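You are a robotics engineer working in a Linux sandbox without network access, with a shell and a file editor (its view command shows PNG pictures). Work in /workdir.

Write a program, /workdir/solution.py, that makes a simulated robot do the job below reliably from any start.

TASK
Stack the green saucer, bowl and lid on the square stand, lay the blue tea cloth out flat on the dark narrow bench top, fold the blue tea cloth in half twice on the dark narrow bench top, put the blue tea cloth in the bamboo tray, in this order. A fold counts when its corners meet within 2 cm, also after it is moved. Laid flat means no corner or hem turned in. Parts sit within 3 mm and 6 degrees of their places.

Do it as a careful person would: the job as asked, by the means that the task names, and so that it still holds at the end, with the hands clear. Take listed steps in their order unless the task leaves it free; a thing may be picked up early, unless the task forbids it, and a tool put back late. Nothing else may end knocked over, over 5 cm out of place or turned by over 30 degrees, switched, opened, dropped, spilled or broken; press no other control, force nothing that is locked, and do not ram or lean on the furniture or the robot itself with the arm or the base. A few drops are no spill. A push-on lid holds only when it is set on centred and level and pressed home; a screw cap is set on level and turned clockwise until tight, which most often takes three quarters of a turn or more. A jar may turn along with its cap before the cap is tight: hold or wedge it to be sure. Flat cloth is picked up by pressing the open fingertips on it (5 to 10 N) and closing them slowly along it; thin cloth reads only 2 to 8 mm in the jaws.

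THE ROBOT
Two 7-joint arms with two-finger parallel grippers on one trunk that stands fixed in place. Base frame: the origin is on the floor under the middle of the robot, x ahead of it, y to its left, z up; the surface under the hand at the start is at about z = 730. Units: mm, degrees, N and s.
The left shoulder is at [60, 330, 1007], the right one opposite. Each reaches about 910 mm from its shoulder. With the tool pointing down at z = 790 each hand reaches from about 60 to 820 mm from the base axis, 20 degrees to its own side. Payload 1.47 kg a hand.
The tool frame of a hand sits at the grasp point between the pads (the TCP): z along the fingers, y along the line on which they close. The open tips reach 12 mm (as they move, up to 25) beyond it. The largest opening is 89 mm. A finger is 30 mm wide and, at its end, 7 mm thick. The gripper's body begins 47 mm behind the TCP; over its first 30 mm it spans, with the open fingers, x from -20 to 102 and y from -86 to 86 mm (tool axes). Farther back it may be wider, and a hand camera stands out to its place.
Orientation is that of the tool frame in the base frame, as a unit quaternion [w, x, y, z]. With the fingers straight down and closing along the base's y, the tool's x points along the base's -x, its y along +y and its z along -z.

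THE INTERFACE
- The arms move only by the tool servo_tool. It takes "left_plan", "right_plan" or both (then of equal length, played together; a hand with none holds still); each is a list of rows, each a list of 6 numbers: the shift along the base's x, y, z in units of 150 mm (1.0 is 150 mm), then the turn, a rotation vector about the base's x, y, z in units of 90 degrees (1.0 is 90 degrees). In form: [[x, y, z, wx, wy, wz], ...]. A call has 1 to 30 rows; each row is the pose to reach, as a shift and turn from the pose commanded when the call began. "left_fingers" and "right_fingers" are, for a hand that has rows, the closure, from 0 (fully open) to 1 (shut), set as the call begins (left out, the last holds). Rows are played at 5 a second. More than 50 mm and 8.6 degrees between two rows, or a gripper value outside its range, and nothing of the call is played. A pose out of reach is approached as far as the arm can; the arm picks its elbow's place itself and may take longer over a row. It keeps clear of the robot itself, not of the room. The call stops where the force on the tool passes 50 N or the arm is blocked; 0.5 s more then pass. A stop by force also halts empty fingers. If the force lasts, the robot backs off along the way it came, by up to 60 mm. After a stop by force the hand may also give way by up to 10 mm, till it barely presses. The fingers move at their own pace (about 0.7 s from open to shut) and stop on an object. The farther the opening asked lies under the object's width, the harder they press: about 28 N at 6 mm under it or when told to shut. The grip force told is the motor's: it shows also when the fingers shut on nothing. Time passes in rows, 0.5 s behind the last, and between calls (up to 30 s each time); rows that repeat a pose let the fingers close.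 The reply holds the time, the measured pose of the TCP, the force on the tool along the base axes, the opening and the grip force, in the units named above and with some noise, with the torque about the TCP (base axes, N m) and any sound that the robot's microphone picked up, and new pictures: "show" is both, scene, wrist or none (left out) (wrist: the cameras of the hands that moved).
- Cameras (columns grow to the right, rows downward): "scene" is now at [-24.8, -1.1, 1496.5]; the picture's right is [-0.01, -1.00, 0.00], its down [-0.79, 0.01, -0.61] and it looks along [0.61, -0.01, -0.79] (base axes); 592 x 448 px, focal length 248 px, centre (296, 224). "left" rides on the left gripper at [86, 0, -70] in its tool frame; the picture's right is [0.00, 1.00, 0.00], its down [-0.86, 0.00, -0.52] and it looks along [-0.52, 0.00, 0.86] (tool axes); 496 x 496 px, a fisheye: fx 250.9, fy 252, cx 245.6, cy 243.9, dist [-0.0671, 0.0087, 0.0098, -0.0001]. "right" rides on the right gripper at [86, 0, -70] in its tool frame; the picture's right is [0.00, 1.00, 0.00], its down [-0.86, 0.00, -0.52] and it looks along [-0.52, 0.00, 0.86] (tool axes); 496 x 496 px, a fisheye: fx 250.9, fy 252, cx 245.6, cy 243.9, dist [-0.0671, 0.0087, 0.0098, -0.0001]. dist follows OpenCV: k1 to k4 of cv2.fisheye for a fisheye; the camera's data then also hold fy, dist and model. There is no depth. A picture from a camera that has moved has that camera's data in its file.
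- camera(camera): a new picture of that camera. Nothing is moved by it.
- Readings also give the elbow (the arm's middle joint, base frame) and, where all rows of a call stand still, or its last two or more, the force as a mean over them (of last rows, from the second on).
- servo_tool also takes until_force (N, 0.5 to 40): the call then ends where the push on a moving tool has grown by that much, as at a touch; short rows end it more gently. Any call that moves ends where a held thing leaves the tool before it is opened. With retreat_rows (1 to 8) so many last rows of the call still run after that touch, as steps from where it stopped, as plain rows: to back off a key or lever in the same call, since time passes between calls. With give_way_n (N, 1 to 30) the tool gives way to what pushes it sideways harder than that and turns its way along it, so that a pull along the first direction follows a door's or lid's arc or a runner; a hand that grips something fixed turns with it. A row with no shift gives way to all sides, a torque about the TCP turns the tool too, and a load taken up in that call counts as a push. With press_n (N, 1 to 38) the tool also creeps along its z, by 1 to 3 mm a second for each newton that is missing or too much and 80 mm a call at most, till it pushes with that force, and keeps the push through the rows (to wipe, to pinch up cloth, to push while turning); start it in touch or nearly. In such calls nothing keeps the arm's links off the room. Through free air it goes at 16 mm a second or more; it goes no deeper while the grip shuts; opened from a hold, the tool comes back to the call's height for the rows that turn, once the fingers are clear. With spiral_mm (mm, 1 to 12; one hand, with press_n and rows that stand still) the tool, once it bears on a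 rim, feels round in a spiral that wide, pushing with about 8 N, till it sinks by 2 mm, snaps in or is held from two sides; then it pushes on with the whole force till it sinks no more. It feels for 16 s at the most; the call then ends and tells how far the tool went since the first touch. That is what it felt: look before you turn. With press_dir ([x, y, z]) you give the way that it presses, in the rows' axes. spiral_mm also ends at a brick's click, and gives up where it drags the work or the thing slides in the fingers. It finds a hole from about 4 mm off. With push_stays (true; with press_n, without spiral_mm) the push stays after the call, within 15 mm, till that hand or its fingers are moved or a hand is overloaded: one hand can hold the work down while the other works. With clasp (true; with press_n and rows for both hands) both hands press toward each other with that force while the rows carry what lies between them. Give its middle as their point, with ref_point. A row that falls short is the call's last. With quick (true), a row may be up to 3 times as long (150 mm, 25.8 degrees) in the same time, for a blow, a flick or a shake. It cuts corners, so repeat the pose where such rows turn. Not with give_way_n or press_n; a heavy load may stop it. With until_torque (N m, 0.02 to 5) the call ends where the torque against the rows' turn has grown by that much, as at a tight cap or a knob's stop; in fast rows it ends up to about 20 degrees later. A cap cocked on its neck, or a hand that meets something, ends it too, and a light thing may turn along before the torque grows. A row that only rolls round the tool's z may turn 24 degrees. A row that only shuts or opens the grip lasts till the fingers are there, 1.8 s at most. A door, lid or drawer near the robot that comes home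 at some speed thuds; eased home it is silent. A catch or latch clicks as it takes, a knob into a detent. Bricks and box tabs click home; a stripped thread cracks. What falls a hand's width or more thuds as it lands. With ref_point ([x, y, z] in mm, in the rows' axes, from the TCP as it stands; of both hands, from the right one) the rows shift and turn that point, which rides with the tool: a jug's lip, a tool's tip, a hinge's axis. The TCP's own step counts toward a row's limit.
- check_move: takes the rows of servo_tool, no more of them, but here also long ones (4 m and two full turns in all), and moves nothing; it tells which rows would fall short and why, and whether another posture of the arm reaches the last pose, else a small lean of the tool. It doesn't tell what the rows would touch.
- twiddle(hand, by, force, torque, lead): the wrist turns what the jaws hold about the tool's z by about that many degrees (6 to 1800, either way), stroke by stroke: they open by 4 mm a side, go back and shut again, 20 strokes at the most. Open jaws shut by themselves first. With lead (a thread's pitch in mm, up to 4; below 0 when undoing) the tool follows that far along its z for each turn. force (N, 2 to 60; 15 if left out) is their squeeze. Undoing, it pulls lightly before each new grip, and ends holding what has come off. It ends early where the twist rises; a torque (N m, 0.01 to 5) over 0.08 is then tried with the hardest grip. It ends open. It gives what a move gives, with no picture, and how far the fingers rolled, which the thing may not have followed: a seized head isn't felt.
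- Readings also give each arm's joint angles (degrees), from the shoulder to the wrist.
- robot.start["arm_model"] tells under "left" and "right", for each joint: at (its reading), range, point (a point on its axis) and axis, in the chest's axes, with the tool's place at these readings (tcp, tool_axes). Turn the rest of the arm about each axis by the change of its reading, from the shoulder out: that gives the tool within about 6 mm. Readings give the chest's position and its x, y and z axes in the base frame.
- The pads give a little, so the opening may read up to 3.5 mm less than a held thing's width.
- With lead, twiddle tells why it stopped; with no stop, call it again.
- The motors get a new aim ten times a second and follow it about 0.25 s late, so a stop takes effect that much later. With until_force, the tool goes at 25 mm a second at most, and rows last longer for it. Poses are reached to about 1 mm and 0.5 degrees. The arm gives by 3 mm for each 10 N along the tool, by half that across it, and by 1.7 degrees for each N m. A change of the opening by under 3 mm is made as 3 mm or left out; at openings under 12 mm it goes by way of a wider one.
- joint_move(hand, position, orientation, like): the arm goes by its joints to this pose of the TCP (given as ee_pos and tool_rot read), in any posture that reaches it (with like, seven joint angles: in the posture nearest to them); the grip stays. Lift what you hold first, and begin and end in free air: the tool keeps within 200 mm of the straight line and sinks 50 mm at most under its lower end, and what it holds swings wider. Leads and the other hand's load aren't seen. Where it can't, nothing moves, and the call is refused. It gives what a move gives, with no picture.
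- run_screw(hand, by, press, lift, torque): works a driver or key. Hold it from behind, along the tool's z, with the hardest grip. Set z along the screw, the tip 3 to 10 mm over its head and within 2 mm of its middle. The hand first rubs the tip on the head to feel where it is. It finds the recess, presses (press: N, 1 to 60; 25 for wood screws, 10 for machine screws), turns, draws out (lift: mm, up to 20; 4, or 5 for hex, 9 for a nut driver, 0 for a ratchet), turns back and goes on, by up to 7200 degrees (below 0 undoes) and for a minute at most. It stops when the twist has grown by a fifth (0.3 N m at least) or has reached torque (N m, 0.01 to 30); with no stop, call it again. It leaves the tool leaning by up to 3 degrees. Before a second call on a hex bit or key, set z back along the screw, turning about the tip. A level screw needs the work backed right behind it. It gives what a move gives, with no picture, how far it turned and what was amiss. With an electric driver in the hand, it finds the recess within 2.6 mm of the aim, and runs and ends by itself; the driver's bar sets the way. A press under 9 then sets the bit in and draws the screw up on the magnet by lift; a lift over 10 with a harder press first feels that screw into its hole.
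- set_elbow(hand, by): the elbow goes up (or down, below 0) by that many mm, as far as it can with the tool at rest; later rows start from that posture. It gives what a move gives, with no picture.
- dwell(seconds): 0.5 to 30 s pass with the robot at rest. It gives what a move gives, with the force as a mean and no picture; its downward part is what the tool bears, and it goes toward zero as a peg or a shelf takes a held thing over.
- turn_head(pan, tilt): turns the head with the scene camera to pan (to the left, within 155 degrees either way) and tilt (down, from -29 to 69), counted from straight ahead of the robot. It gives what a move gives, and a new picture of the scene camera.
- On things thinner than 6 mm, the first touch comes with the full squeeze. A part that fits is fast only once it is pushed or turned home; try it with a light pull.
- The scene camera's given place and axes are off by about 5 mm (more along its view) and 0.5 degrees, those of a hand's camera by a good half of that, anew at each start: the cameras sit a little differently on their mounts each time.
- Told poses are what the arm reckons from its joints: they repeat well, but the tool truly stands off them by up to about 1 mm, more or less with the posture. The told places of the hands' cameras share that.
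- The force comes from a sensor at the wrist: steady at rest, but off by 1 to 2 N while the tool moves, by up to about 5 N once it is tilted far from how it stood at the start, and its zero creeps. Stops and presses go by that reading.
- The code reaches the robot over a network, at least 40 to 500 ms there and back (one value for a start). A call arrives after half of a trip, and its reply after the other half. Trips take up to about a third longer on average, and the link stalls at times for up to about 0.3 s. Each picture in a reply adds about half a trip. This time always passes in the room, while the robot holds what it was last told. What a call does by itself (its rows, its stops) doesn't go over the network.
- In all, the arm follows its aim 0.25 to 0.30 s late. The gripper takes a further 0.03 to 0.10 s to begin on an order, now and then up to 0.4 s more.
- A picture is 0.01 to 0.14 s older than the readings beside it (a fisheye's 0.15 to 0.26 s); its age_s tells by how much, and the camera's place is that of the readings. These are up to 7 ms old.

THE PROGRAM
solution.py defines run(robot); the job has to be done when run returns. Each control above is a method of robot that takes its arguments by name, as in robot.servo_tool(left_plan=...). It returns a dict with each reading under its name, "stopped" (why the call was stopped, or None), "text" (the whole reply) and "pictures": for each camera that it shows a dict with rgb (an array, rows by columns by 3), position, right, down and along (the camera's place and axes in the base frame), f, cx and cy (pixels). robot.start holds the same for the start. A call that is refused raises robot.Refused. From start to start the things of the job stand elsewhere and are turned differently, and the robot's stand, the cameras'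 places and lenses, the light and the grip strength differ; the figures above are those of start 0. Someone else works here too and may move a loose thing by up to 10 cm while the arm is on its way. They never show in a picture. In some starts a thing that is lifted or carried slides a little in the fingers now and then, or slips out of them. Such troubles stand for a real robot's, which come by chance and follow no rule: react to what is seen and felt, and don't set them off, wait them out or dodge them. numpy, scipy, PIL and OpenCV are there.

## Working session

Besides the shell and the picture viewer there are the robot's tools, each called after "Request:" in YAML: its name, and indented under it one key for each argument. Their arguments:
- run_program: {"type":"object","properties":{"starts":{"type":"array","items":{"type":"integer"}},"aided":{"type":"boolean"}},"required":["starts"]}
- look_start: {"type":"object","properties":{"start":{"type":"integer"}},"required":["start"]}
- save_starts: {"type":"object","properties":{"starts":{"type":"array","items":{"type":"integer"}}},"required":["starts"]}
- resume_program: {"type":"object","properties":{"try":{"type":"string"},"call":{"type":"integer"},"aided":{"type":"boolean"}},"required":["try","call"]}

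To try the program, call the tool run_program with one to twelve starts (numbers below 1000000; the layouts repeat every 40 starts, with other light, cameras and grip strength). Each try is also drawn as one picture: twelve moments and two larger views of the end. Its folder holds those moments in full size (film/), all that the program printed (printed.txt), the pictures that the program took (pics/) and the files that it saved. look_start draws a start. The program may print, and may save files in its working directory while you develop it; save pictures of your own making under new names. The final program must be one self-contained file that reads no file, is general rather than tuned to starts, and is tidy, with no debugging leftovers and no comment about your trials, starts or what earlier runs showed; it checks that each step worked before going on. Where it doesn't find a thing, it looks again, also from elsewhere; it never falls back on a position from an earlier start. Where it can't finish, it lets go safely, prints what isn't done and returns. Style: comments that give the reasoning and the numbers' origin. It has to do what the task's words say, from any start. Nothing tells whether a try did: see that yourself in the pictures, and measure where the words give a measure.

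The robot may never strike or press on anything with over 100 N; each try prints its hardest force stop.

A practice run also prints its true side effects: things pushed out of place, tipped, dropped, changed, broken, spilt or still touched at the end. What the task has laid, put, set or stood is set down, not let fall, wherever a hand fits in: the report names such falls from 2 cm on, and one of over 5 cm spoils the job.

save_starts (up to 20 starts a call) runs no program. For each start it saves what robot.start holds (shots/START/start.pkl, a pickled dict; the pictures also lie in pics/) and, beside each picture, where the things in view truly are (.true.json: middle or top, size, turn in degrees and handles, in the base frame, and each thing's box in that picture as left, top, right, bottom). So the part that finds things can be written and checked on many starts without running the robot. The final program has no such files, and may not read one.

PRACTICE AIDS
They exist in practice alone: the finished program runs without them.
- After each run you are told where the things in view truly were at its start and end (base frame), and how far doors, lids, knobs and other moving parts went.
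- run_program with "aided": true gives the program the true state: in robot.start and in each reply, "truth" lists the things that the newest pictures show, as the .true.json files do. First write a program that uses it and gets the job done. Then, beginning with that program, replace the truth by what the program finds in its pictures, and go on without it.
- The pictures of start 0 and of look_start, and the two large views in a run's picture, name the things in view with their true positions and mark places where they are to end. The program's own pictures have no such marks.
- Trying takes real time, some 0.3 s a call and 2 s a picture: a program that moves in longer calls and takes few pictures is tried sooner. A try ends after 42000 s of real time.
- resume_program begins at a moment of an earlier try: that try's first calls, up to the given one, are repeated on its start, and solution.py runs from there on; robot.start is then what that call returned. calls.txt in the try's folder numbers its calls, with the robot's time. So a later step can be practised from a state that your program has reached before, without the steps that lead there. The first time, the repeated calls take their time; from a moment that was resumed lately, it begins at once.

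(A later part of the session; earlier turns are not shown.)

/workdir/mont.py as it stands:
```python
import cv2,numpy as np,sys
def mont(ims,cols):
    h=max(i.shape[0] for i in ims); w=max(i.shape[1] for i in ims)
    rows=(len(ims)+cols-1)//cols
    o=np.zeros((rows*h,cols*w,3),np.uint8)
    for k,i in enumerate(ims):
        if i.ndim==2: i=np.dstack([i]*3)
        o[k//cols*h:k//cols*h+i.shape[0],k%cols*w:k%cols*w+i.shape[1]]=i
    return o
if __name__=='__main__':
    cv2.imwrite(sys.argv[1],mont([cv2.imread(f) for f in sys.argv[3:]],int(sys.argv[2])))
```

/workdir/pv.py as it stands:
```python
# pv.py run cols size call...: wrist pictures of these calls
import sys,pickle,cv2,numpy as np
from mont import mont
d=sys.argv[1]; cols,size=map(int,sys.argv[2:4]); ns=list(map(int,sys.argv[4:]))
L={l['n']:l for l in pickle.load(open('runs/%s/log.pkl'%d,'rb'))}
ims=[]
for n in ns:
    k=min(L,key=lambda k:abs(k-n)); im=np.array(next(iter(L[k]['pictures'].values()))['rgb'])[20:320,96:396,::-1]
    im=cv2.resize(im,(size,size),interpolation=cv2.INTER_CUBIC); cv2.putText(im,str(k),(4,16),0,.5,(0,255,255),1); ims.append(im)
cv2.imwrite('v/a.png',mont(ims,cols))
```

Request:
run_program:
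  starts: [1,2,4,6,7,8,12,27]
  aided: true

```text
start 1: the program ran to its end; ended at 518 s after 231 calls; force stops 0; side effects: none; picture: runs/067_start1/film.png
truly, at the start (base frame, mm): square brewing stand middle [482.0, 231.0, 737.0], turned -56.0 degrees; green saucer middle [543.0, 388.0, 739.0], turned 115.0 degrees; brewing bowl middle [338.0, 314.0, 753.0], turned 161.0 degrees; brewing bowl lid middle [320.0, 195.0, 743.0], turned -113.0 degrees; blue tea cloth middle [406.0, 15.0, 746.0], its own corners [[394.0, -30.0, 731.0], [380.0, 67.0, 732.0], [483.0, 100.0, 731.0], [424.0, -120.0, 731.0]], 35% lying open; dark narrow bench top top [424.0, -265.0, 730.0], turned -90.0 degrees; cloth tray top [400.0, -255.0, 735.0], turned -90.0 degrees; bamboo tray middle [400.0, -255.0, 739.0], turned -90.0 degrees
truly, at the end (base frame, mm): square brewing stand middle [482.0, 231.0, 737.0], turned -56.0 degrees; green saucer middle [481.0, 231.0, 748.0], turned 161.0 degrees; brewing bowl middle [481.0, 231.0, 767.0], turned 161.0 degrees; brewing bowl lid middle [481.0, 232.0, 797.0], turned -113.0 degrees; blue tea cloth middle [522.0, -18.0, 733.0], its own corners [[588.0, -164.0, 733.0], [402.0, -133.0, 731.0], [420.0, 130.0, 731.0], [613.0, 103.0, 731.0]], 70% lying open; dark narrow bench top top [424.0, -265.0, 730.0], turned -90.0 degrees; cloth tray top [400.0, -255.0, 735.0], turned -90.0 degrees; upper lantern storey middle [310.0, -455.0, 750.0], turned -90.0 degrees; large lantern roof middle [435.0, -500.0, 753.0], turned -90.0 degrees; finished pagoda lantern middle [578.0, -530.0, 869.0], turned -90.0 degrees; bamboo tray middle [400.0, -255.0, 739.0], turned -90.0 degrees; lantern floor middle [310.0,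 -555.0, 745.0], turned -90.0 degrees; lantern plinth middle [440.0, -680.0, 748.0], turned -90.0 degrees; frog finial middle [300.0, -670.0, 746.0], turned -90.0 degrees
Spreading the cloth: the arms would meet; looking again.
Spreading the cloth: there is no room for the hands; looking again.
Spreading the cloth: there is no room for the hands; looking again.
Spreading the cloth: there is no room for the hands; looking again.
Spreading the cloth: there is no room for the hands; looking again.
Spreading the cloth: there is no room for the hands; looking again.
Stopping: dev bound.
Not done: lay the cloth flat; fold the cloth twice; put the cloth in the tray.

start 2: the program ran to its end; ended at 672 s after 326 calls; force stops 0; side effects: none; picture: runs/067_start2/film.png
truly, at the start (base frame, mm): square brewing stand middle [672.0, 284.0, 737.0], turned 116.0 degrees; green saucer middle [727.0, 459.0, 739.0], turned -75.0 degrees; brewing bowl middle [538.0, 424.0, 753.0], turned -180.0 degrees; brewing bowl lid middle [502.0, 169.0, 743.0], turned -29.0 degrees; blue tea cloth middle [722.0, 45.0, 746.0], its own corners [[710.0, 3.0, 731.0], [691.0, 120.0, 732.0], [833.0, 89.0, 731.0], [754.0, -59.0, 731.0]], 29% lying open; dark narrow bench top top [624.0, -215.0, 730.0], turned -90.0 degrees; cloth tray top [600.0, -205.0, 735.0], turned -90.0 degrees; bamboo tray middle [600.0, -205.0, 739.0], turned -90.0 degrees; upper lantern storey middle [510.0, -405.0, 750.0], turned -90.0 degrees
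truly, at the end (base frame, mm): square brewing stand middle [672.0, 284.0, 737.0], turned 116.0 degrees; green saucer middle [673.0, 284.0, 748.0], turned -74.0 degrees; brewing bowl middle [673.0, 283.0, 767.0], turned 179.0 degrees; brewing bowl lid middle [673.0, 285.0, 798.0], turned -31.0 degrees; blue tea cloth middle [600.0, -206.0, 738.0], its own corners [[536.0, -140.0, 737.0], [538.0, -144.0, 736.0], [540.0, -137.0, 746.0], [538.0, -140.0, 746.0]], 26% lying open; dark narrow bench top top [624.0, -215.0, 730.0], turned -90.0 degrees; cloth tray top [600.0, -205.0, 735.0], turned -90.0 degrees; upper lantern storey middle [510.0, -405.0, 750.0], turned -90.0 degrees; lantern floor middle [510.0, -505.0, 745.0], turned -90.0 degrees; large lantern roof middle [635.0, -450.0, 753.0], turned -90.0 degrees; frog finial middle [500.0, -620.0, 746.0], turned -90.0 degrees; bamboo tray middle [600.0, -205.0, 739.0], turned -90.0 degrees; finished pagoda lantern middle [778.0, -480.0, 869.0], turned -90.0 degrees; lantern plinth middle [640.0, -630.0, 748.0], turned -90.0 degrees; small pink petal middle [388.0, 747.0, 769.0], turned 0.0 degrees; lotus bud middle [527.0, 763.0, 796.0], turned -90.0 degrees
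Spreading the cloth: the fingers are empty; looking again.
Spreading the cloth: there is no room for the hands; looking again.
Spreading the cloth: there is no room for the hands; looking again.
Spreading the cloth: there is no room for the hands; looking again.
Spreading the cloth: there is no room for the hands; looking again.
The job is done.

start 4: the program ran to its end; ended at 103 s after 60 calls; force stops 0; side effects: none; picture: runs/067_start4/film.png
truly, at the start (base frame, mm): square brewing stand middle [576.0, 270.0, 737.0], turned 6.0 degrees; green saucer middle [664.0, 407.0, 739.0], turned 100.0 degrees; brewing bowl middle [414.0, 398.0, 753.0], turned -10.0 degrees; brewing bowl lid middle [348.0, 291.0, 743.0], turned 38.0 degrees; blue tea cloth middle [550.0, 13.0, 746.0], its own corners [[522.0, -42.0, 731.0], [506.0, 76.0, 732.0], [651.0, 80.0, 731.0], [545.0, -110.0, 731.0]], 32% lying open; dark narrow bench top top [524.0, -265.0, 730.0], turned -90.0 degrees; cloth tray top [500.0, -255.0, 735.0], turned -90.0 degrees; bamboo tray middle [500.0, -255.0, 739.0], turned -90.0 degrees; upper lantern storey middle [410.0, -455.0, 750.0], turned -90.0 degrees; large lantern roof middle [535.0, -500.0, 753.0], turned -90.0 degrees; finished pagoda lantern middle [678.0, -530.0, 869.0], turned -90.0 degrees; lantern floor middle [410.0, -555.0, 745.0], turned -90.0 degrees
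truly, at the end (base frame, mm): square brewing stand middle [576.0, 270.0, 737.0], turned 6.0 degrees; green saucer middle [576.0, 269.0, 748.0], turned 161.0 degrees; brewing bowl middle [493.0, 393.0, 755.0], turned -23.0 degrees; brewing bowl lid middle [348.0, 291.0, 743.0], turned 38.0 degrees; blue tea cloth middle [550.0, 13.0, 746.0], its own corners [[522.0, -42.0, 731.0], [506.0, 76.0, 732.0], [651.0, 80.0, 731.0], [545.0, -110.0, 731.0]], 32% lying open; dark narrow bench top top [524.0, -265.0, 730.0], turned -90.0 degrees; cloth tray top [500.0, -255.0, 735.0], turned -90.0 degrees; lotus bud middle [427.0, 713.0, 796.0], turned -90.0 degrees; upper lantern storey middle [410.0, -455.0, 750.0], turned -90.0 degrees; small pink petal middle [358.0, 731.0, 769.0], turned 0.0 degrees; brass incense cup middle [503.0, 770.0, 739.0], turned -90.0 degrees; lantern floor middle [410.0, -555.0, 745.0], turned -90.0 degrees; bamboo tray middle [500.0, -255.0, 739.0], turned -90.0 degrees; large lantern roof middle [535.0, -500.0, 753.0], turned -90.0 degrees; seed pod middle [428.0, 825.0, 771.0], turned 90.0 degrees; small pink petal middle [288.0, 697.0, 769.0], turned 0.0 degrees
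Stopping: the bowl was not found.
Not done: stack the tea set; lay the cloth flat; fold the cloth twice; put the cloth in the tray.

start 6: the program ran to its end; ended at 788 s after 355 calls; force stops 0; side effects: none; picture: runs/067_start6/film.png
truly, at the start (base frame, mm): square brewing stand middle [621.0, 270.0, 737.0], turned 74.0 degrees; green saucer middle [609.0, 428.0, 739.0], turned 171.0 degrees; brewing bowl middle [466.0, 370.0, 753.0], turned -72.0 degrees; brewing bowl lid middle [477.0, 158.0, 743.0], turned -143.0 degrees; blue tea cloth middle [649.0, 62.0, 751.0], its own corners [[614.0, 22.0, 731.0], [609.0, 139.0, 731.0], [636.0, 106.0, 773.0], [679.0, -36.0, 731.0]], 25% lying open; dark narrow bench top top [624.0, -265.0, 730.0], turned -90.0 degrees; cloth tray top [600.0, -255.0, 735.0], turned -90.0 degrees; bamboo tray middle [600.0, -255.0, 739.0], turned -90.0 degrees
truly, at the end (base frame, mm): square brewing stand middle [621.0, 270.0, 737.0], turned 74.0 degrees; green saucer middle [620.0, 269.0, 748.0], turned 166.0 degrees; brewing bowl middle [620.0, 270.0, 767.0], turned -72.0 degrees; brewing bowl lid middle [619.0, 270.0, 797.0], turned -143.0 degrees; blue tea cloth middle [599.0, -266.0, 738.0], its own corners [[537.0, -210.0, 738.0], [533.0, -193.0, 739.0], [531.0, -189.0, 737.0], [536.0, -217.0, 751.0]], 28% lying open; dark narrow bench top top [624.0, -265.0, 730.0], turned -90.0 degrees; cloth tray top [600.0, -255.0, 735.0], turned -90.0 degrees; upper lantern storey middle [510.0, -455.0, 750.0], turned -90.0 degrees; lantern floor middle [510.0, -555.0, 745.0], turned -90.0 degrees; bamboo tray middle [600.0, -255.0, 739.0], turned -90.0 degrees; large lantern roof middle [635.0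, -500.0, 753.0], turned -90.0 degrees; small pink petal middle [388.0, 697.0, 769.0], turned 0.0 degrees; lotus bud middle [527.0, 712.0, 796.0], turned -90.0 degrees; frog finial middle [500.0, -670.0, 746.0], turned -90.0 degrees; small pink petal middle [458.0, 731.0, 769.0], turned 0.0 degrees; finished pagoda lantern middle [777.0, -530.0, 869.0], turned -90.0 degrees
Spreading the cloth: the fingers are empty; looking again.
Spreading the cloth: the fingers are empty; looking again.
Spreading the cloth: the fingers are empty; looking again.
Spreading the cloth: the fingers are empty; looking again.
Spreading the cloth: the fingers are empty; looking again.
Spreading the cloth: the fingers are empty; looking again.
The job is done.

start 7: the program ran to its end; ended at 682 s after 326 calls; force stops 0; side effects: none; picture: runs/067_start7/film.png
truly, at the start (base frame, mm): square brewing stand middle [561.0, 273.0, 737.0], turned 167.0 degrees; green saucer middle [544.0, 406.0, 739.0], turned 86.0 degrees; brewing bowl middle [437.0, 424.0, 753.0], turned 61.0 degrees; brewing bowl lid middle [374.0, 246.0, 743.0], turned 68.0 degrees; blue tea cloth middle [604.0, 49.0, 749.0], its own corners [[589.0, 2.0, 731.0], [595.0, 115.0, 731.0], [607.0, 71.0, 773.0], [619.0, -70.0, 731.0]], 24% lying open; dark narrow bench top top [524.0, -265.0, 730.0], turned -90.0 degrees; cloth tray top [500.0, -255.0, 735.0], turned -90.0 degrees; bamboo tray middle [500.0, -255.0, 739.0], turned -90.0 degrees
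truly, at the end (base frame, mm): square brewing stand middle [561.0, 273.0, 737.0], turned 167.0 degrees; green saucer middle [561.0, 273.0, 748.0], turned 46.0 degrees; brewing bowl middle [561.0, 274.0, 767.0], turned 61.0 degrees; brewing bowl lid middle [560.0, 275.0, 797.0], turned 68.0 degrees; blue tea cloth middle [501.0, -263.0, 739.0], its own corners [[434.0, -192.0, 736.0], [437.0, -216.0, 739.0], [442.0, -200.0, 743.0], [433.0, -198.0, 740.0]], 26% lying open; dark narrow bench top top [524.0, -265.0, 730.0], turned -90.0 degrees; cloth tray top [500.0, -257.0, 735.0], turned -90.0 degrees; upper lantern storey middle [410.0, -455.0, 750.0], turned -90.0 degrees; bamboo tray middle [500.0, -257.0, 739.0], turned -90.0 degrees; lantern floor middle [410.0, -555.0, 745.0], turned -90.0 degrees; large lantern roof middle [535.0, -500.0, 753.0], turned -90.0 degrees; finished pagoda lantern middle [678.0, -530.0, 869.0], turned -90.0 degrees; lotus bud middle [427.0, 713.0, 796.0], turned -90.0 degrees; frog finial middle [400.0, -670.0, 746.0], turned -90.0 degrees; small pink petal middle [288.0, 697.0, 769.0], turned 0.0 degrees; lantern plinth middle [540.0, -680.0, 748.0], turned -90.0 degrees
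Spreading the cloth: the arms would meet; looking again.
Spreading the cloth: a hand did not get over the cloth; looking again.
Spreading the cloth: the arms would meet; looking again.
Spreading the cloth: the fingers are empty; looking again.
The job is done.

start 8: the program ran to its end; ended at 763 s after 362 calls; force stops 0; side effects: none; picture: runs/067_start8/film.png
truly, at the start (base frame, mm): square brewing stand middle [477.0, 238.0, 737.0], turned 65.0 degrees; green saucer middle [620.0, 374.0, 739.0], turned 11.0 degrees; brewing bowl middle [379.0, 415.0, 753.0], turned -63.0 degrees; brewing bowl lid middle [335.0, 225.0, 743.0], turned -44.0 degrees; blue tea cloth middle [535.0, -15.0, 750.0], its own corners [[518.0, -64.0, 735.0], [502.0, 53.0, 732.0], [539.0, 30.0, 781.0], [559.0, -119.0, 731.0]], 24% lying open; dark narrow bench top top [524.0, -265.0, 730.0], turned -90.0 degrees; cloth tray top [500.0, -255.0, 735.0], turned -90.0 degrees; bamboo tray middle [500.0, -255.0, 739.0], turned -90.0 degrees; upper lantern storey middle [410.0, -455.0, 750.0], turned -90.0 degrees; lotus bud middle [427.0, 712.0, 796.0], turned -90.0 degrees
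truly, at the end (base frame, mm): square brewing stand middle [477.0, 238.0, 737.0], turned 65.0 degrees; green saucer middle [476.0, 238.0, 748.0], turned 12.0 degrees; brewing bowl middle [475.0, 239.0, 767.0], turned -63.0 degrees; brewing bowl lid middle [475.0, 239.0, 797.0], turned -44.0 degrees; blue tea cloth middle [507.0, -14.0, 734.0], its own corners [[589.0, 39.0, 731.0], [565.0, 46.0, 732.0], [568.0, 47.0, 731.0], [574.0, 49.0, 739.0]], 27% lying open; dark narrow bench top top [524.0, -265.0, 730.0], turned -90.0 degrees; cloth tray top [500.0, -255.0, 735.0], turned -90.0 degrees; bamboo tray middle [500.0, -255.0, 739.0], turned -90.0 degrees; lotus bud middle [427.0, 712.0, 796.0], turned -90.0 degrees; small pink petal middle [288.0, 697.0, 769.0], turned 0.0 degrees; small pink petal middle [358.0, 731.0, 769.0], turned 0.0 degrees
Spreading the cloth: there is no room for the hands; looking again.
Spreading the cloth: there is no room for the hands; looking again.
Spreading the cloth: there is no room for the hands; looking again.
Spreading the cloth: there is no room for the hands; looking again.
Spreading the cloth: there is no room for the hands; looking again.
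Spreading the cloth: the fingers are empty; looking again.
Spreading the cloth: the fingers are empty; looking again.
The folds are not neat; laying the cloth flat again.
Stopping: dev bound.
Not done: fold the cloth twice; put the cloth in the tray.

start 12: the program ran to its end; ended at 693 s after 324 calls; force stops 0; side effects: none; picture: runs/067_start12/film.png
truly, at the start (base frame, mm): square brewing stand middle [628.0, 218.0, 737.0], turned 102.0 degrees; green saucer middle [614.0, 388.0, 739.0], turned 115.0 degrees; brewing bowl middle [482.0, 377.0, 753.0], turned 146.0 degrees; brewing bowl lid middle [466.0, 239.0, 743.0], turned 166.0 degrees; blue tea cloth middle [634.0, 11.0, 747.0], its own corners [[591.0, -41.0, 731.0], [603.0, 75.0, 731.0], [698.0, -14.0, 760.0], [655.0, -121.0, 731.0]], 31% lying open; dark narrow bench top top [624.0, -265.0, 730.0], turned -90.0 degrees; cloth tray top [600.0, -255.0, 735.0], turned -90.0 degrees; bamboo tray middle [600.0, -255.0, 739.0], turned -90.0 degrees; upper lantern storey middle [510.0, -455.0, 750.0], turned -90.0 degrees
truly, at the end (base frame, mm): square brewing stand middle [628.0, 218.0, 737.0], turned 102.0 degrees; green saucer middle [628.0, 217.0, 748.0], turned 70.0 degrees; brewing bowl middle [628.0, 217.0, 767.0], turned 142.0 degrees; brewing bowl lid middle [628.0, 217.0, 797.0], turned 168.0 degrees; blue tea cloth middle [519.0, -10.0, 733.0], its own corners [[458.0, -149.0, 731.0], [460.0, -146.0, 733.0], [453.0, 123.0, 732.0], [451.0, 125.0, 731.0]], 50% lying open; dark narrow bench top top [624.0, -265.0, 730.0], turned -90.0 degrees; cloth tray top [600.0, -255.0, 735.0], turned -90.0 degrees; bamboo tray middle [600.0, -255.0, 739.0], turned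 -90.0 degrees; small pink petal middle [388.0, 697.0, 769.0], turned 0.0 degrees; lotus bud middle [527.0, 713.0, 796.0], turned -90.0 degrees; small pink petal middle [458.0, 731.0, 769.0], turned 0.0 degrees; small pink petal middle [388.0, 765.0, 769.0], turned 0.0 degrees
Spreading the cloth: the fingers are empty; looking again.
Spreading the cloth: the fingers are empty; looking again.
Spreading the cloth: the arms would meet; looking again.
Spreading the cloth: the arms would meet; looking again.
Spreading the cloth: the arms would meet; looking again.
The folds are not neat; laying the cloth flat again.
Stopping: dev bound.
Not done: fold the cloth twice; put the cloth in the tray.

start 27: the program ran to its end; ended at 1096 s after 498 calls; force stops 0; side effects: none; picture: runs/067_start27/film.png
truly, at the start (base frame, mm): square brewing stand middle [726.0, 199.0, 737.0], turned -67.0 degrees; green saucer middle [768.0, 401.0, 739.0], turned 50.0 degrees; brewing bowl middle [622.0, 358.0, 753.0], turned -130.0 degrees; brewing bowl lid middle [569.0, 234.0, 743.0], turned -73.0 degrees; blue tea cloth middle [777.0, 60.0, 745.0], its own corners [[768.0, 8.0, 731.0], [742.0, 120.0, 731.0], [881.0, 114.0, 731.0], [794.0, -67.0, 731.0]], 30% lying open; dark narrow bench top top [724.0, -265.0, 730.0], turned -90.0 degrees; cloth tray top [700.0, -255.0, 735.0], turned -90.0 degrees; small pink petal middle [488.0, 697.0, 769.0], turned 0.0 degrees; small pink petal middle [488.0, 765.0, 769.0], turned 0.0 degrees; small pink petal middle [558.0, 731.0, 769.0], turned 0.0 degrees; small pink petal middle [488.0, 833.0, 769.0], turned 0.0 degrees; lotus bud middle [627.0, 713.0, 796.0], turned -90.0 degrees; petal rack middle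 [553.0, 765.0, 740.0], turned -90.0 degrees; small pink petal middle [558.0, 799.0, 769.0], turned 0.0 degrees; seed pod middle [628.0, 825.0, 771.0], turned 90.0 degrees; bamboo tray middle [700.0, -255.0, 739.0], turned -90.0 degrees
truly, at the end (base frame, mm): square brewing stand middle [722.0, 236.0, 737.0], turned -67.0 degrees; green saucer middle [723.0, 236.0, 748.0], turned 45.0 degrees; brewing bowl middle [723.0, 236.0, 767.0], turned -130.0 degrees; brewing bowl lid middle [723.0, 236.0, 797.0], turned -76.0 degrees; blue tea cloth middle [690.0, -3.0, 731.0], its own corners [[555.0, -145.0, 731.0], [548.0, 130.0, 731.0], [823.0, 140.0, 731.0], [834.0, -137.0, 731.0]], 99% lying open; dark narrow bench top top [724.0, -265.0, 730.0], turned -90.0 degrees; cloth tray top [700.0, -255.0, 735.0], turned -90.0 degrees; bamboo tray middle [700.0, -255.0, 739.0], turned -90.0 degrees; large lantern roof middle [735.0, -500.0, 753.0], turned -90.0 degrees; finished pagoda lantern middle [878.0, -530.0, 869.0], turned -90.0 degrees
Spreading the cloth: the fingers are empty; looking again.
Spreading the cloth: the fingers are empty; looking again.
Stopping: the cloth could not be laid flat.
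Not done: lay the cloth flat; fold the cloth twice; put the cloth in the tray.
```

```bash
cd /workdir; python3 sm.py
```

```text
067:1 #71 e200 w308 .35 fetch .35 pull .49 LAY .78 LAY <the arms would meet> .78 LAY .70 LAY .65 LAY .69 .69 .70 <there is no room for the > .70 <there is no room for the > .70 <there is no room for the > .70 <there is no room for the > .70 <there is no room for the > .70 END#231  1.0/0 1.0/0 1.4/0 real 1018 | Not done: lay the cloth flat; fold the c
067:2 #76 e403 w316 .29 fetch .31 pull .48 LAY .71 pull .89 LAY <the fingers are empty> .93 LAY .78 .80 .83 .84 <there is no room for the > .84 <there is no room for the > .84 <there is no room for the > .84 <there is no room for the > .84 fetch .98 .99 .99 h4 P7/10 P6/10 P6/10 g7.6 S19 S18 g2.9 S12 END#326  1.0/0 1.4/0 1.4/3 real 1178 | The job is done.
067:4  | Not done: stack the tea set; lay the clo
067:6 #73 e397 w355 .25 fetch .36 pull .50 LAY <the fingers are empty> .50 LAY <the fingers are empty> .51 LAY <the fingers are empty> .51 LAY <the fingers are empty> .52 LAY <the fingers are empty> .52 LAY <the fingers are empty> .50 LAY .71 .73 .92 .98 .99 h14 .99 .99 h8 P5/12 P5/14 g3.9 S14 S13 g3.1 S31 END#355  1.4/0 1.0/0 2.0/0 real 1442 | The job is done.
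067:7 #71 e302 w361 .24 fetch P35/48 pull P49/53 LAY <the arms would meet> .33 pull .46 pull <a hand did not get over t> .46 LAY <the arms would meet> .49 LAY .59 pull .69 LAY <the fingers are empty> .72 LAY .70 .82 .88 fetch .93 .96 h11 P2/16 P4/16 g2.9 S12 S12 g1.6 S24 END#326  0.0/0 1.0/0 2.2/0 real 1388 | The job is done.
067:8 #71 e303 w318 .24 fetch .28 pull .43 LAY .66 pull .81 LAY .71 .71 .72 <there is no room for the > .72 <there is no room for the > .72 <there is no room for the > .72 <there is no room for the > .72 <there is no room for the > .72 fetch .75 .83 fetch .84 LAY <the fingers are empty> .83 LAY <the fingers are empty> .88 LAY .76 .85 .95 .98 1. h5 P4/4 P4/5 g1.9 S25 <SPOILT> END#362  1.0/0 2.2/0 2.2/0 real 1381 | Not done: fold the cloth twice; put the 
067:12 #82 e403 w306 .31 fetch .32 pull .44 LAY .65 pull .82 LAY <the fingers are empty> .85 LAY <the fingers are empty> .86 LAY <the arms would meet> .87 LAY <the arms would meet> .87 LAY <the arms would meet> .84 LAY .71 .80 LAY .69 .72 .86 .98 1. h3 P3/4 <SPOILT> END#324  1.0/0 1.0/0 1.0/0 real 1280 | Not done: fold the cloth twice; put the 
067:27 #71 e505 w280 pushed [-5. -1.] 23 .30 fetch .31 pull .50 LAY .75 .80 .92 .95 .96 .99 h105 .99 h102 .99 LAY <the fingers are empty> .91 .99 h113 .99 h110 .99 h109 .99 .98 1. h103 1. fetch .99 h84 .99 h88 .99 h77 .99 1. h78 1. h79 .99 .99 LAY <the fingers are empty> .94 .99 .98 END#498  1.0/0 1.0/0 1.0/0 real 1528 | Not done: lay the cloth flat; fold the c
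```

```bash
cd /workdir; for s in 1 6; do echo == $s; sed -n '/^STACKED/,$p' runs/067_start$s/dev.txt | grep -v "awkward" | head -42 | cut -c1-165; done; cat runs/067_start4/dev.txt; tail -25 runs/067_start4/calls.txt | tr '\n' ';'
```

```text
== 1
STACKED #71 edge 200 lane -160 148 stack 1.0/0 1.0/0 1.4/0
 #75 see     gap 40.3 88.9 | 394,-30,1 380,67,2 483,100,1 424,-120,1 top58 op0.35 | d 223 176 w 268 60 dent 55.3
  fetch [-80.   3.]
 #84 see     gap 40.3 88.9 | 317,-25,1 304,74,2 422,97,1 336,-117,1 top52 op0.35 | d 206 123 w 173 189 dent 28.8
pairs 2.68(0.9 0.9 234/270) 1.58(0.9 0.1 195/270) 1.22(0.9 0.2 124/175) 1.19(0.9 0.1 144/197) 1.12(0.0 0.2 182/270)
  pull [411.  76. 282.] [ 341.  -92. -312.] to 270
 #97 see     gap 0.0 0.0 | 329,-87,1 290,58,1 431,130,1 429,-141,1 top51 op0.49 | d 204 191 w 133 286 dent 19.3
pairs 2.70(0.9 0.9 276/270) 1.76(0.9 0.4 179/197) 1.19(0.0 0.9 199/207)
  take [387. 102.  98.   0.  -0.] [ 383. -113. -279.    0.    0.]
 #103 pinched gap 2.3 1.6 | 327,-97,1 288,52,1 419,128,1 407,-136,1 top48 op0.45 
 #105 taut    gap 2.3 1.6 | 336,-123,44 379,100,86 355,127,229 354,-142,236 top282 op0.13 
 #114 see     gap 30.4 29.6 | 209,-136,1 270,93,1 428,125,1 441,-141,1 top35 op0.78 L 237 161 266 232 D 341 290 | d 227 245 w 265 268 dent 21.6
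pairs 2.21(0.9 0.5 235/246) 1.63(0.3 0.4 233/258) 1.52(0.9 0.2 220/226) 1.30(0.3 0.4 198/203) 1.29(0.5 0.3 278/270)
  take [408. -97. 198. -10.  -3.] [ 229.  -84. -183.   11.   -1.]
 #120 pinched gap 2.3 2.1 | 210,-121,5 262,89,1 433,112,1 453,-119,1 top24 op0.75 L 216 173 232 243 D 323 282 
  !! the arms would meet
 #128 see     gap 40.3 40.0 | 209,-128,5 262,89,1 433,112,1 460,-141,1 top23 op0.78 L 223 173 254 251 D 328 303 | d 231 253 w 250 265 dent 20.7
pairs 2.51(0.7 0.8 260/270) 1.39(0.8 0.4 262/268) 1.30(0.4 0.3 204/208)
  take [431. -94. 193.   0.  -0.] [ 233.  -80. -186.   11.   -1.]
 #136 pinched gap 3.1 2.1 | 210,-92,19 254,84,1 430,99,1 453,-131,5 top22 op0.71 L 182 177 231 247 D 292 293 
 #138 taut    gap 2.9 2.1 | 354,-126,255 346,-110,74 333,113,61 361,122,240 top286 op0.11 L 182 224 181 249 D 309 286 
 #148 see     gap 29.9 29.9 | 428,-125,6 243,-119,1 229,142,1 444,111,1 top36 op0.70 L 185 261 217 237 D 333 305 | d 219 192 w 284 258 dent 10.9
pairs 1.97(0.3 0.9 219/233) 1.74(0.4 0.8 189/197) 1.44(0.8 0.3 243/249)
  take [392.  97. 259.   0.  -0.] [ 382. -102. -277.    0.    0.]
 #156 pinched gap 8.3 2.3 | 416,-124,6 239,-115,1 234,150,1 441,108,1 top19 op0.68 L 177 265 211 233 D 329 301 
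 #158 taut    gap 8.3 2.3 | 369,-142,238 365,-95,75 365,145,99 373,111,235 top288 op0.11 
 #168 see     gap 30.4 29.9 | 433,-140,1 246,-100,1 275,162,1 434,120,1 top26 op0.65 L 191 264 164 260 D 341 289 | d 165 206 w 285 278 dent 12.6
pairs 1.93(0.5 0.9 193/204) 1.73(0.3 0.9 168/183) 1.67(0.9 0.3 265/270) 1.56(0.2 0.9 139/145) 1.39(0.9 0.2 293/270)
  take [382. 108.  85.   0.  -0.] [ 386. -114. -281.    0.    0.]
 #174 pinched gap 11.2 2.1 | 417,-136,10 243,-90,1 290,171,1 427,120,2 top25 op0.60 
 #176 taut    gap 10.4 2.1 | 367,-143,236 363,-110,70 359,143,85 378,126,237 top286 op0.10 L 169 253 154 269 D 324 289 
 #185 see     gap 30.4 29.9 | 427,-142,3 242,-116,1 253,147,1 441,122,1 top21 op0.69 L 187 263 190 264 D 337 310 | d 191 200 w 276 284 dent 11.1
 #197 see     gap 0.0 0.0 | 507,-152,3 322,-120,1 341,144,1 533,113,1 top16 op0.69 L 188 265 194 266 D 339 314 | d 194 199 w 278 283 dent 10.0
 #209 see     gap 0.0 0.0 | 588,-164,3 402,-133,1 420,130,1 613,103,1 top15 op0.70 L 189 264 195 268 D 339 317 | d 195 198 w 278 283 dent 9.9
  !! there is no room for the hands
 #213 see     gap 40.0 40.0 | 588,-164,3 402,-133,1 420,130,1 613,103,1 top15 op0.70 L 189 264 195 268 D 339 317 | d 195 200 w 279 283 dent 9.9
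  !! there is no room for the hands
 #217 see     gap 40.0 40.0 | 588,-164,3 402,-133,1 420,130,1 613,103,1 top15 op0.70 L 189 264 195 268 D 339 317 | d 194 200 w 279 283 dent 9.8
  !! there is no room for the hands
 #221 see     gap 40.0 40.0 | 588,-164,3 402,-133,1 420,130,1 613,103,1 top15 op0.70 L 189 264 195 268 D 339 317 | d 195 200 w 279 283 dent 9.6
  !! there is no room for the hands
 #225 see     gap 40.0 40.0 | 588,-164,3 402,-133,1 420,130,1 613,103,1 top15 op0.70 L 189 264 195 268 D 339 317 | d 194 200 w 279 283 dent 9.6
== 6
STACKED #73 edge 397 lane -160 195 stack 1.4/0 1.0/0 2.0/0
 #75 see     gap 40.0 88.9 | 614,22,1 609,139,1 636,106,43 679,-36,1 top66 op0.25 | d 160 192 w 113 111 dent 22.3
  fetch [-112.  -31.]
 #84 see     gap 40.0 88.9 | 509,-9,7 502,118,2 674,98,1 573,-72,1 top49 op0.36 | d 236 147 w 131 190 dent 31.6
pairs 2.30(0.9 0.8 178/270) 2.17(0.4 0.9 208/270) 1.59(0.5 0.9 193/205) 1.55(0.5 0.9 206/270) 1.54(0.5 0.2 164/270)
  pull [504.  97. 323.] [ 654.   83. -188.] to 270
 #98 see     gap 0.0 0.0 | 508,-9,7 425,116,1 693,116,1 573,-72,1 top48 op0.50 | d 297 212 w 105 234 dent 21.4
pairs 2.64(0.9 0.8 276/270) 2.07(0.4 0.9 235/270) 1.76(0.5 0.9 219/226) 1.36(0.2 0.9 234/270)
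  take [446.  70. 188.   0.   0.] [ 669.   67. -187.    1.    9.]
 #104 pinched gap 2.3 0.0 | 490,-8,8 424,92,2 685,138,1 574,-72,1 top47 op0.49 
  !! the fingers are empty
 #112 see     gap 39.5 40.0 | 500,-9,11 418,105,1 690,121,1 574,-72,1 top48 op0.50 | d 305 199 w 125 231 dent 25.6
pairs 2.68(0.9 0.8 281/270) 1.98(0.2 0.9 233/270) 1.80(0.6 0.9 214/226) 1.64(0.5 0.9 240/270) 1.60(0.2 0.6 195/265)
  take [445.  64. 195.   0.   0.] [ 666.   72. -187.    1.    9.]
 #118 pinched gap 2.1 0.0 | 482,-16,15 415,94,2 682,143,1 575,-72,1 top43 op0.52 
  !! the fingers are empty
 #126 see     gap 40.0 40.0 | 488,-30,17 415,95,2 686,124,1 575,-73,1 top44 op0.51 | d 295 202 w 120 228 dent 23.7
pairs 2.36(0.9 0.8 280/270) 1.89(0.2 0.9 231/270) 1.68(0.4 0.9 211/228) 1.62(0.5 0.9 260/270) 1.62(0.1 0.9 225/266)
  take [443.  55. 196.  11.   3.] [ 665.   74. -184.    2.    9.]
 #132 pinched gap 2.1 0.0 | 482,-28,14 419,77,7 680,144,1 576,-73,1 top43 op0.52 
  !! the fingers are empty
 #140 see     gap 40.0 40.0 | 494,-32,15 414,90,3 685,125,1 576,-73,1 top45 op0.51 | d 303 190 w 133 225 dent 25.1
pairs 2.38(0.9 0.9 280/270) 1.91(0.2 0.9 230/270) 1.68(0.2 0.9 226/265) 1.66(0.4 0.9 211/226) 1.63(0.5 0.9 255/270)
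  take [443.  51. 198.  10.   3.] [ 664.   75. -183.    2.    9.]
 #146 pinched gap 2.1 0.0 | 486,-33,8 418,71,5 678,147,1 577,-73,1 top43 op0.52 
  !! the fingers are empty
 #154 see     gap 40.0 40.0 | 500,-34,14 412,85,2 682,130,1 577,-73,1 top44 op0.52 | d 300 197 w 126 228 dent 26.2
pairs 2.35(0.9 0.8 281/270) 1.91(0.2 0.9 231/270) 1.74(0.2 0.9 228/268) 1.67(0.5 0.9 251/270) 1.60(0.3 0.9 212/230)
  take [445.  48. 202.  10.   4.] [ 663.   78. -183.    2.    9.]
 #160 pinched gap 2.1 0.0 | 491,-33,8 421,69,7 676,149,1 577,-74,1 top43 op0.52 
  !! the fingers are empty
 #167 see     gap 40.0 40.0 | 506,-38,13 413,80,3 680,130,1 577,-74,1 top44 op0.52 | d 295 202 w 119 227 dent 25.1
pairs 2.34(0.9 0.8 279/270) 1.91(0.4 0.9 211/226) 1.90(0.2 0.9 229/270) 1.78(0.3 0.9 227/266) 1.69(0.6 0.9 247/270)
  take [448.  44. 205.  10.   5.] [ 661.   78. -184.    1.    9.]
 #173 pinched gap 2.1 0.0 | 494,-32,11 419,62,3 673,149,1 578,-74,1 top43 op0.51 
  !! the fingers are empty
 #180 see     gap 40.0 40.0 | 511,-39,12 413,73,2 677,131,1 578,-74,1 top44 op0.50 | d 294 198 w 121 226 dent 27.2
pairs 2.34(0.8 0.8 277/270) 1.85(0.3 0.8 211/225) 1.83(0.2 0.8 228/270) 1.73(0.3 0.8 228/267) 1.66(0.6 0.8 243/270)
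  take [628. 111. 270.   0.  -0.] [ 587.  -26. -303.    0.    0.]
 #187 pinched gap 2.1 2.1 | 507,-39,10 426,90,2 665,133,1 582,-78,20 top44 op0.49 
 #189 taut    gap 2.1 2.1 | 532,-109,69 541,123,64 557,140,231 551,-132,232 top283 op0.08 L 232 169 272 166 D 298 306 
 #199 see     gap 29.9 29.9 | 428,-131,15 428,131,4 625,138,1 627,-131,8 top19 op0.71 L 262 197 269 199 D 334 329 | d 203 210 w 266 282 dent 6.8
   HAND green saucer rel err along 1.4 across -0.4 z 0.3 tilt 1.0 0.63 slid [-0.2 -0.2  1.2]
   down 0.3
   check [ 1.1 -0.6  9. ] 0.7
 #60 END     gap 39.6 40.0 | 522,-42,1 506,76,2 651,80,1 545,-110,1 top52 op0.32 stack 1.0/0 148.4/61 229.0/0 real 100
36 66.6 s servo_tool;37 67.8 s servo_tool;38 69.9 s servo_tool;39 70.0 s camera;40 72.4 s servo_tool;41 72.5 s camera;42 73.5 s servo_tool;43 75.7 s servo_tool;44 75.9 s camera;45 78.2 s servo_tool;46 79.2 s servo_tool;47 81.4 s servo_tool;48 81.5 s camera;49 84.3 s servo_tool;50 84.4 s camera;51 87.4 s servo_tool;52 87.6 s camera;53 91.0 s servo_tool;54 91.2 s camera;55 94.1 s servo_tool;56 94.2 s camera;57 98.9 s servo_tool;58 99.1 s camera;59 101.4 s servo_tool;60 103.1 s servo_tool;
```

```bash
cd /workdir && python3 hv.py 5 270 067:1:2:3:4:5:6 067:6:1:2:8:9:10 067:8:3:4:5:6:7
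```

```text
(no output)
```

View /workdir/v/a.png

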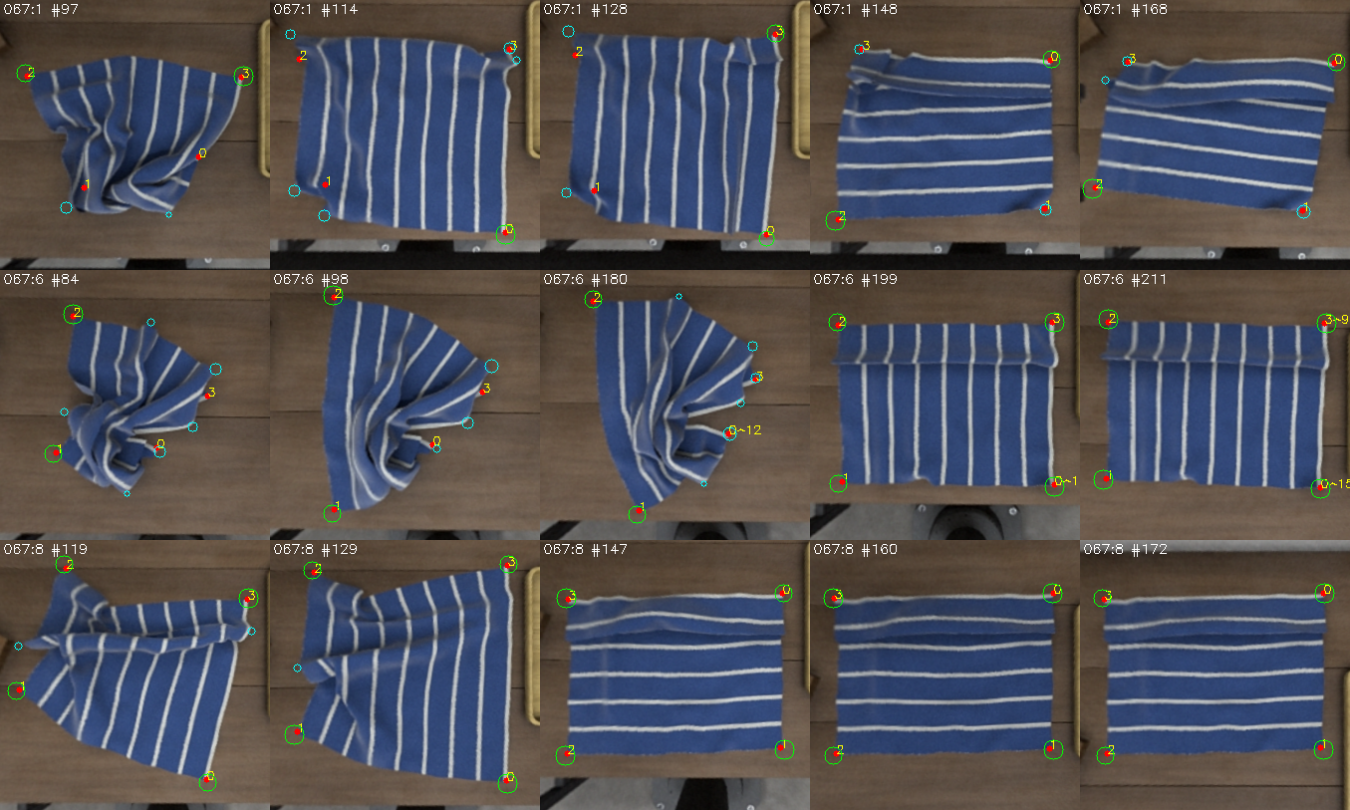

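```bash
cd /workdir && cat src/f_stack.py; python3 pv.py 067_start4 5 270 46 48 50 52 54
```

```text
# ---------------------------------------------------------------- stacking

class Stacker:
    """Stacks the parts with the left hand, on whose side they stand."""

    HAND = "left"
    CENTRED = 2.4       # of the 3 mm allowed; the rest is left for the measurement's error
    LEVEL = 4.0         # of the 6 degrees allowed
    PAST = 68.0         # with the TCP so far past the stand's middle, the camera sees it beside the held part

    def __init__(self, bench):
        self.bench = bench
        self.arms = bench.arms
        self.stacked = []
        self.in_hand = None     # the held part's foot in the tool frame
        self.grip = None        # the pose at which it was gripped

    def holds(self, part):
        return abs(self.arms.gap(self.HAND) - part.grip_width) < 4.5

    @staticmethod
    def gripping(part, place, yaw, lean):
        """The pose at which the hand holds a part whose foot is at `place`."""
        p = pose(place, place[2] + part.grip_height, yaw, lean)
        p[:3] += TIP * axes_of(p)[:, 2]
        return p

    def carrying(self, foot, yaw):
        """The pose that brings the held part's foot to this place. Only want of reach tilts it."""
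        turn = yaw - self.grip[3]
        lean = self.grip[4:] @ [unit(turn), unit(turn + 90)]
        p = within_reach(self.HAND, pose(foot, foot[2], yaw, lean))
        p[:3] += foot - (tcp_of(p) + axes_of(p) @ self.in_hand)
        return p

    def pick_up(self, part):
        """Grip the part where it is seen from just above. Returns whether it is held."""
        bench, arms, hand = self.bench, self.arms, self.HAND
        place, opening = bench.parts[part], min(part.grip_width + 22, MAX_GAP)
        # The part stays level only if the hand keeps its lean, so lean enough for both ends of the way.
        lean = max((lean_to_reach(hand, p[:2], 790) for p in (place, bench.stand.place)), key=norm)
        # A lean about the line of the jaws keeps them at one height.
        liked = bearing(lean) + 15 if norm(lean) > 2 else 90
        yaw = bench.best_yaw(hand, lambda yaw: [self.gripping(part, place, yaw, lean)], liked, gap=opening, ignore=part)
        bench.travel(hand, raised(self.gripping(part, place, yaw, lean), 75), gap=opening)
        view = bench.picture(hand)
        seen, support = view.fit(part.outline, place, 12)
        if support < 0.6:
            seen, _, support = view.fit_tilted(part.outline, place)
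        dev_pick(part, seen, support)  # DEV
        if support < 0.5:
            return False
        bench.parts[part] = seen
        self.grip = self.gripping(part, seen, yaw, lean)
        self.in_hand = (seen - tcp_of(self.grip)) @ axes_of(self.grip)
        arms.go(hand, raised(self.grip, 38))
        if not arms.go(hand, self.grip, step=10, until_force=8):
            # It may have been moved while the hand came down.
            now, _, support = bench.picture(hand).fit_tilted(part.outline, seen)
            if support > 0.4 and norm((now - seen)[:2]) < 8:
                # 6 mm under its width is the full grip; shut further, empty fingers would grow down into the bench.
                arms.stay([hand], 4, gap=max(part.grip_width - 9, 12))
                if self.holds(part):
                    return True
        self.let_go(part)
        return False

    def open(self, part):
        self.arms.stay([self.HAND], 4, gap=min(part.grip_width + 22, MAX_GAP))

    def let_go(self, part):
        self.open(part)
        self.arms.go(self.HAND, within_reach(self.HAND, raised(self.arms.at[self.HAND], 60)))

    def clearance(self, part, start, end):
        """The lowest height of the held part's foot that clears all that stands along a way."""
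        way = np.linspace(start[:2], end[:2], 30)
        things = [(self.bench.stand.place, STAND_WIDTH / np.sqrt(2), STAND_HEIGHT)] + [
            (place, other.radius, other.height) for other, place in self.bench.parts.items() if other is not part]
        return 12 + max([BENCH_Z] + [place[2] + height for place, radius, height in things
                                     if norm(way - place[:2]).min() < radius + part.radius + 30])

    def carry(self, part, xy, liked):
        """Bring the held part over a place, as low as each leg of the way allows: if it slips, it falls little."""
        bench, hand = self.bench, self.HAND
        start = self.arms.at[hand][:2]
        z = self.clearance(part, xy, xy)
        yaw = bench.best_yaw(hand, lambda yaw: [self.carrying(np.append(xy, z), yaw)], liked,
                             gap=part.grip_width, ignore=part)
        way = np.linspace(start, xy, 20)
        last_low = [p for p in way[1:] if self.clearance(part, start, p) < z - 20][-1:]
        for p in last_low:
            target = self.carrying(np.append(p, self.clearance(part, start, p)), self.arms.at[hand][3])
            if bench.room(hand, target, part.grip_width, part) > 10:
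                bench.travel(hand, target, z=target[2], step=25)
        if self.holds(part):
            z = self.clearance(part, self.arms.at[hand], xy)
            target = self.carrying(np.append(xy, z), yaw)
            bench.travel(hand, target, z=target[2], step=25)
        return z, yaw

    def lower(self, part, foot, yaw):
        """Lower the held part until it touches. Returns how far above `foot` that was."""
        self.arms.go(self.HAND, self.carrying(foot + [0, 0, 11], yaw), step=20, hold=1)
        self.arms.go(self.HAND, self.carrying(foot - [0, 0, 8], yaw), step=1.2, until_force=3)
        self.bench.parts[part] = foot
        return self.arms.at[self.HAND][2] - self.carrying(foot, yaw)[2]

    def sees_stand(self, view):
        """Whether the stand is about where it was; notes its exact place."""
        stand = self.bench.stand
        place, support = view.fit(square(STAND_WIDTH, stand.yaw, STAND_HEIGHT), stand.place, 9)
        if support > 0.25 and not self.stacked:
            # The bare recess is a sharper mark than the sides.
            place = max((place, support), view.fit(stand_outline(stand.yaw), place, 2), key=lambda fit: fit[1])[0]
        dev_stand(place, support)  # DEV
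        if support > 0.25:
            self.follow_stand(Square(place, stand.yaw))
        return support > 0.25

    def follow_stand(self, stand):
        for part in self.stacked:
            self.bench.parts[part] = self.bench.parts[part] + stand.place - self.bench.stand.place
        self.bench.stand = stand

    def locate_stand(self):
        """Find the stand anew. Once its recess is covered, the topmost part leads to it."""
        bench = self.bench

        def find(view):
            if not self.stacked:
                return find_stand(view, bench.wall)
            top = self.stacked[-1]
            place, support = view.fit(top.outline, bench.stand.place + [0, 0, top.seat], 115)
            sides = fit_square(view, lambda yaw: square(STAND_WIDTH, yaw, STAND_HEIGHT), place, np.arange(0, 90, 2.0), 3)
            return best_of([sides], 0.25) if support > 0.5 else None

        self.follow_stand(bench.search(self.HAND, "stand", find, bench.stand.place))

    def under(self):
        """The places on which the next part has to be centred: the stand and the part below."""
        return [self.bench.stand.place] + [self.bench.parts[part] for part in self.stacked[-1:]]

    def set_down(self, part, spare_place):
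        """Put the held part on its seat. Returns whether it sank into it."""
        bench, arms, hand = self.bench, self.arms, self.HAND
        for _ in range(3):
            z, yaw = self.carry(part, bench.stand.place[:2] + self.PAST * unit(90), 90)
            if not self.holds(part):
                return False
            view = bench.picture(hand)
            if self.sees_stand(view):
                break
            self.locate_stand()
        else:
            raise Failed("the stand could not be made out from close by")

        # The part may have slid in the fingers. Measured in one picture with its seat, the camera's errors cancel.
        now = arms.measured(hand)
        foot, tilt, support = view.fit_tilted(part.outline, tcp_of(now) + axes_of(now) @ self.in_hand)
        dev_hand(part, foot, tilt, support, yaw, (foot - tcp_of(now)) @ axes_of(now) - self.in_hand)  # DEV
        if support > 0.45:
            self.in_hand = (foot - tcp_of(now)) @ axes_of(now) + [part.lip, 0, 0]
            if tilt > self.LEVEL + 1:
                # The grip keeps a tilt; on the bare bench the part rights itself.
                self.lower(part, spare_place, self.carry(part, spare_place[:2], yaw)[1])
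                return False

        seat = np.append(np.mean(self.under(), axis=0)[:2], BENCH_Z + part.seat)
        arms.go(hand, self.carrying(np.append(seat[:2], z), yaw), step=20)
        if not self.holds(part):
            return False
        high = self.lower(part, seat, yaw)
        dprint('   down %.1f' % high)  # DEV
        if high < 3:
            return True
        # It bears on the rim of its 5 mm deep recess, which has 1.5 mm of play: circle lightly till it drops in.
        radii = np.concatenate([np.linspace(1, 3, 12), np.linspace(3, 0, 6)])
        arms.go(hand, *[arms.at[hand] + [*(r * unit(60 * i)), 0, 0, 0, 0] for i, r in enumerate(radii)], press_n=2.5)
        self.open(part)
        bench.parts[part], tilt, support = bench.picture(hand).fit_tilted(part.outline, seat)
        dprint('   tilt %.1f %.2f' % (tilt, support))  # DEV
        return support > 0.4 and tilt < self.LEVEL

    def centred(self, part):
        """Whether the part sits in the middle, seen from straight above where heights don't distort."""
        bench = self.bench
        view = bench.look(self.HAND, bench.stand.place, 850, 90, ahead=0)
        if not self.sees_stand(view):
            return False
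        place, support = view.fit(part.outline, bench.stand.place + [0, 0, part.seat], 8)
        dprint('   check', np.round(place - bench.stand.place, 1), round(support, 2))  # DEV
        bench.parts[part] = place
        return support > 0.5 and all(norm((place - other)[:2]) < self.CENTRED for other in self.under())

    def stack(self, part):
        bench, spare_place = self.bench, None
        for _ in range(8):
            if self.pick_up(part):
                if spare_place is None:
                    spare_place = np.append(bench.parts[part][:2], BENCH_Z)
                seated = self.set_down(part, spare_place)
                self.let_go(part)
                if seated and self.centred(part):
                    self.stacked.append(part)
                    return
            bench.parts[part] = bench.search_part(part)
        raise Failed(f"the {part.name} could not be centred on the stand")

    def push_heading(self, wanted):
        """The way square to the stand's side that is best to push on, and the nearest way to `wanted` that it can go.

        It doesn't turn as long as the push through its middle passes between the two fingertips.
        """
        square_on = wanted + wrap(self.bench.stand.yaw - wanted, 90)
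        return square_on, square_on + np.clip(wanted - square_on, -25, 25)

    def push_stand(self, goal):
        """Slide the stand with its stack to a place. Returns whether it got there."""
        bench, arms, hand, gap = self.bench, self.arms, self.HAND, 85
        for _ in range(3):
            way = goal - bench.stand.place[:2]
            if norm(way) < 15:
                break
            yaw, heading = self.push_heading(bearing(way) % 360)
            touching = bench.stand.place[:2] - (STAND_WIDTH / 2 + 15) * unit(yaw)     # 15: half a finger's width
            ends = touching - 8 * unit(yaw), touching, touching + (way @ unit(heading)) * unit(heading)
            lean = max((lean_to_reach(hand, xy) for xy in ends), key=norm)
            start, *stops = (pose(xy, BENCH_Z + 5 - short_by(gap), yaw, lean) for xy in ends)
            if not (bench.travel(hand, raised(start, 30), gap=gap) or arms.go(hand, start, step=5, until_force=5)):
                arms.go(hand, *stops, step=5, until_force=15)
            self.follow_stand(Square(bench.stand.place + [*(arms.at[hand][:2] - touching), 0], yaw))
            back = arms.at[hand] - [*(10 * unit(yaw)), 0, 0, 0, 0]
            arms.go(hand, back, within_reach(hand, raised(back, 130)), step=20)
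            self.locate_stand()
            dprint('   pushed', (bench.stand.place[:2] - goal).round(), round(bench.stand.yaw % 90))  # DEV
        return norm(goal - bench.stand.place[:2]) < 25

    def make_room(self, by):
        """Move the stand away from the tray; if it can't go straight, rather toward the bench's middle."""
        place = self.bench.stand.place[:2]
        heading = self.push_heading(90 + 10 * np.sign(place[0] - self.bench.edge - BENCH_DEPTH / 2))[1]
        self.push_stand(place + by * unit(heading) / unit(heading)[1])
```

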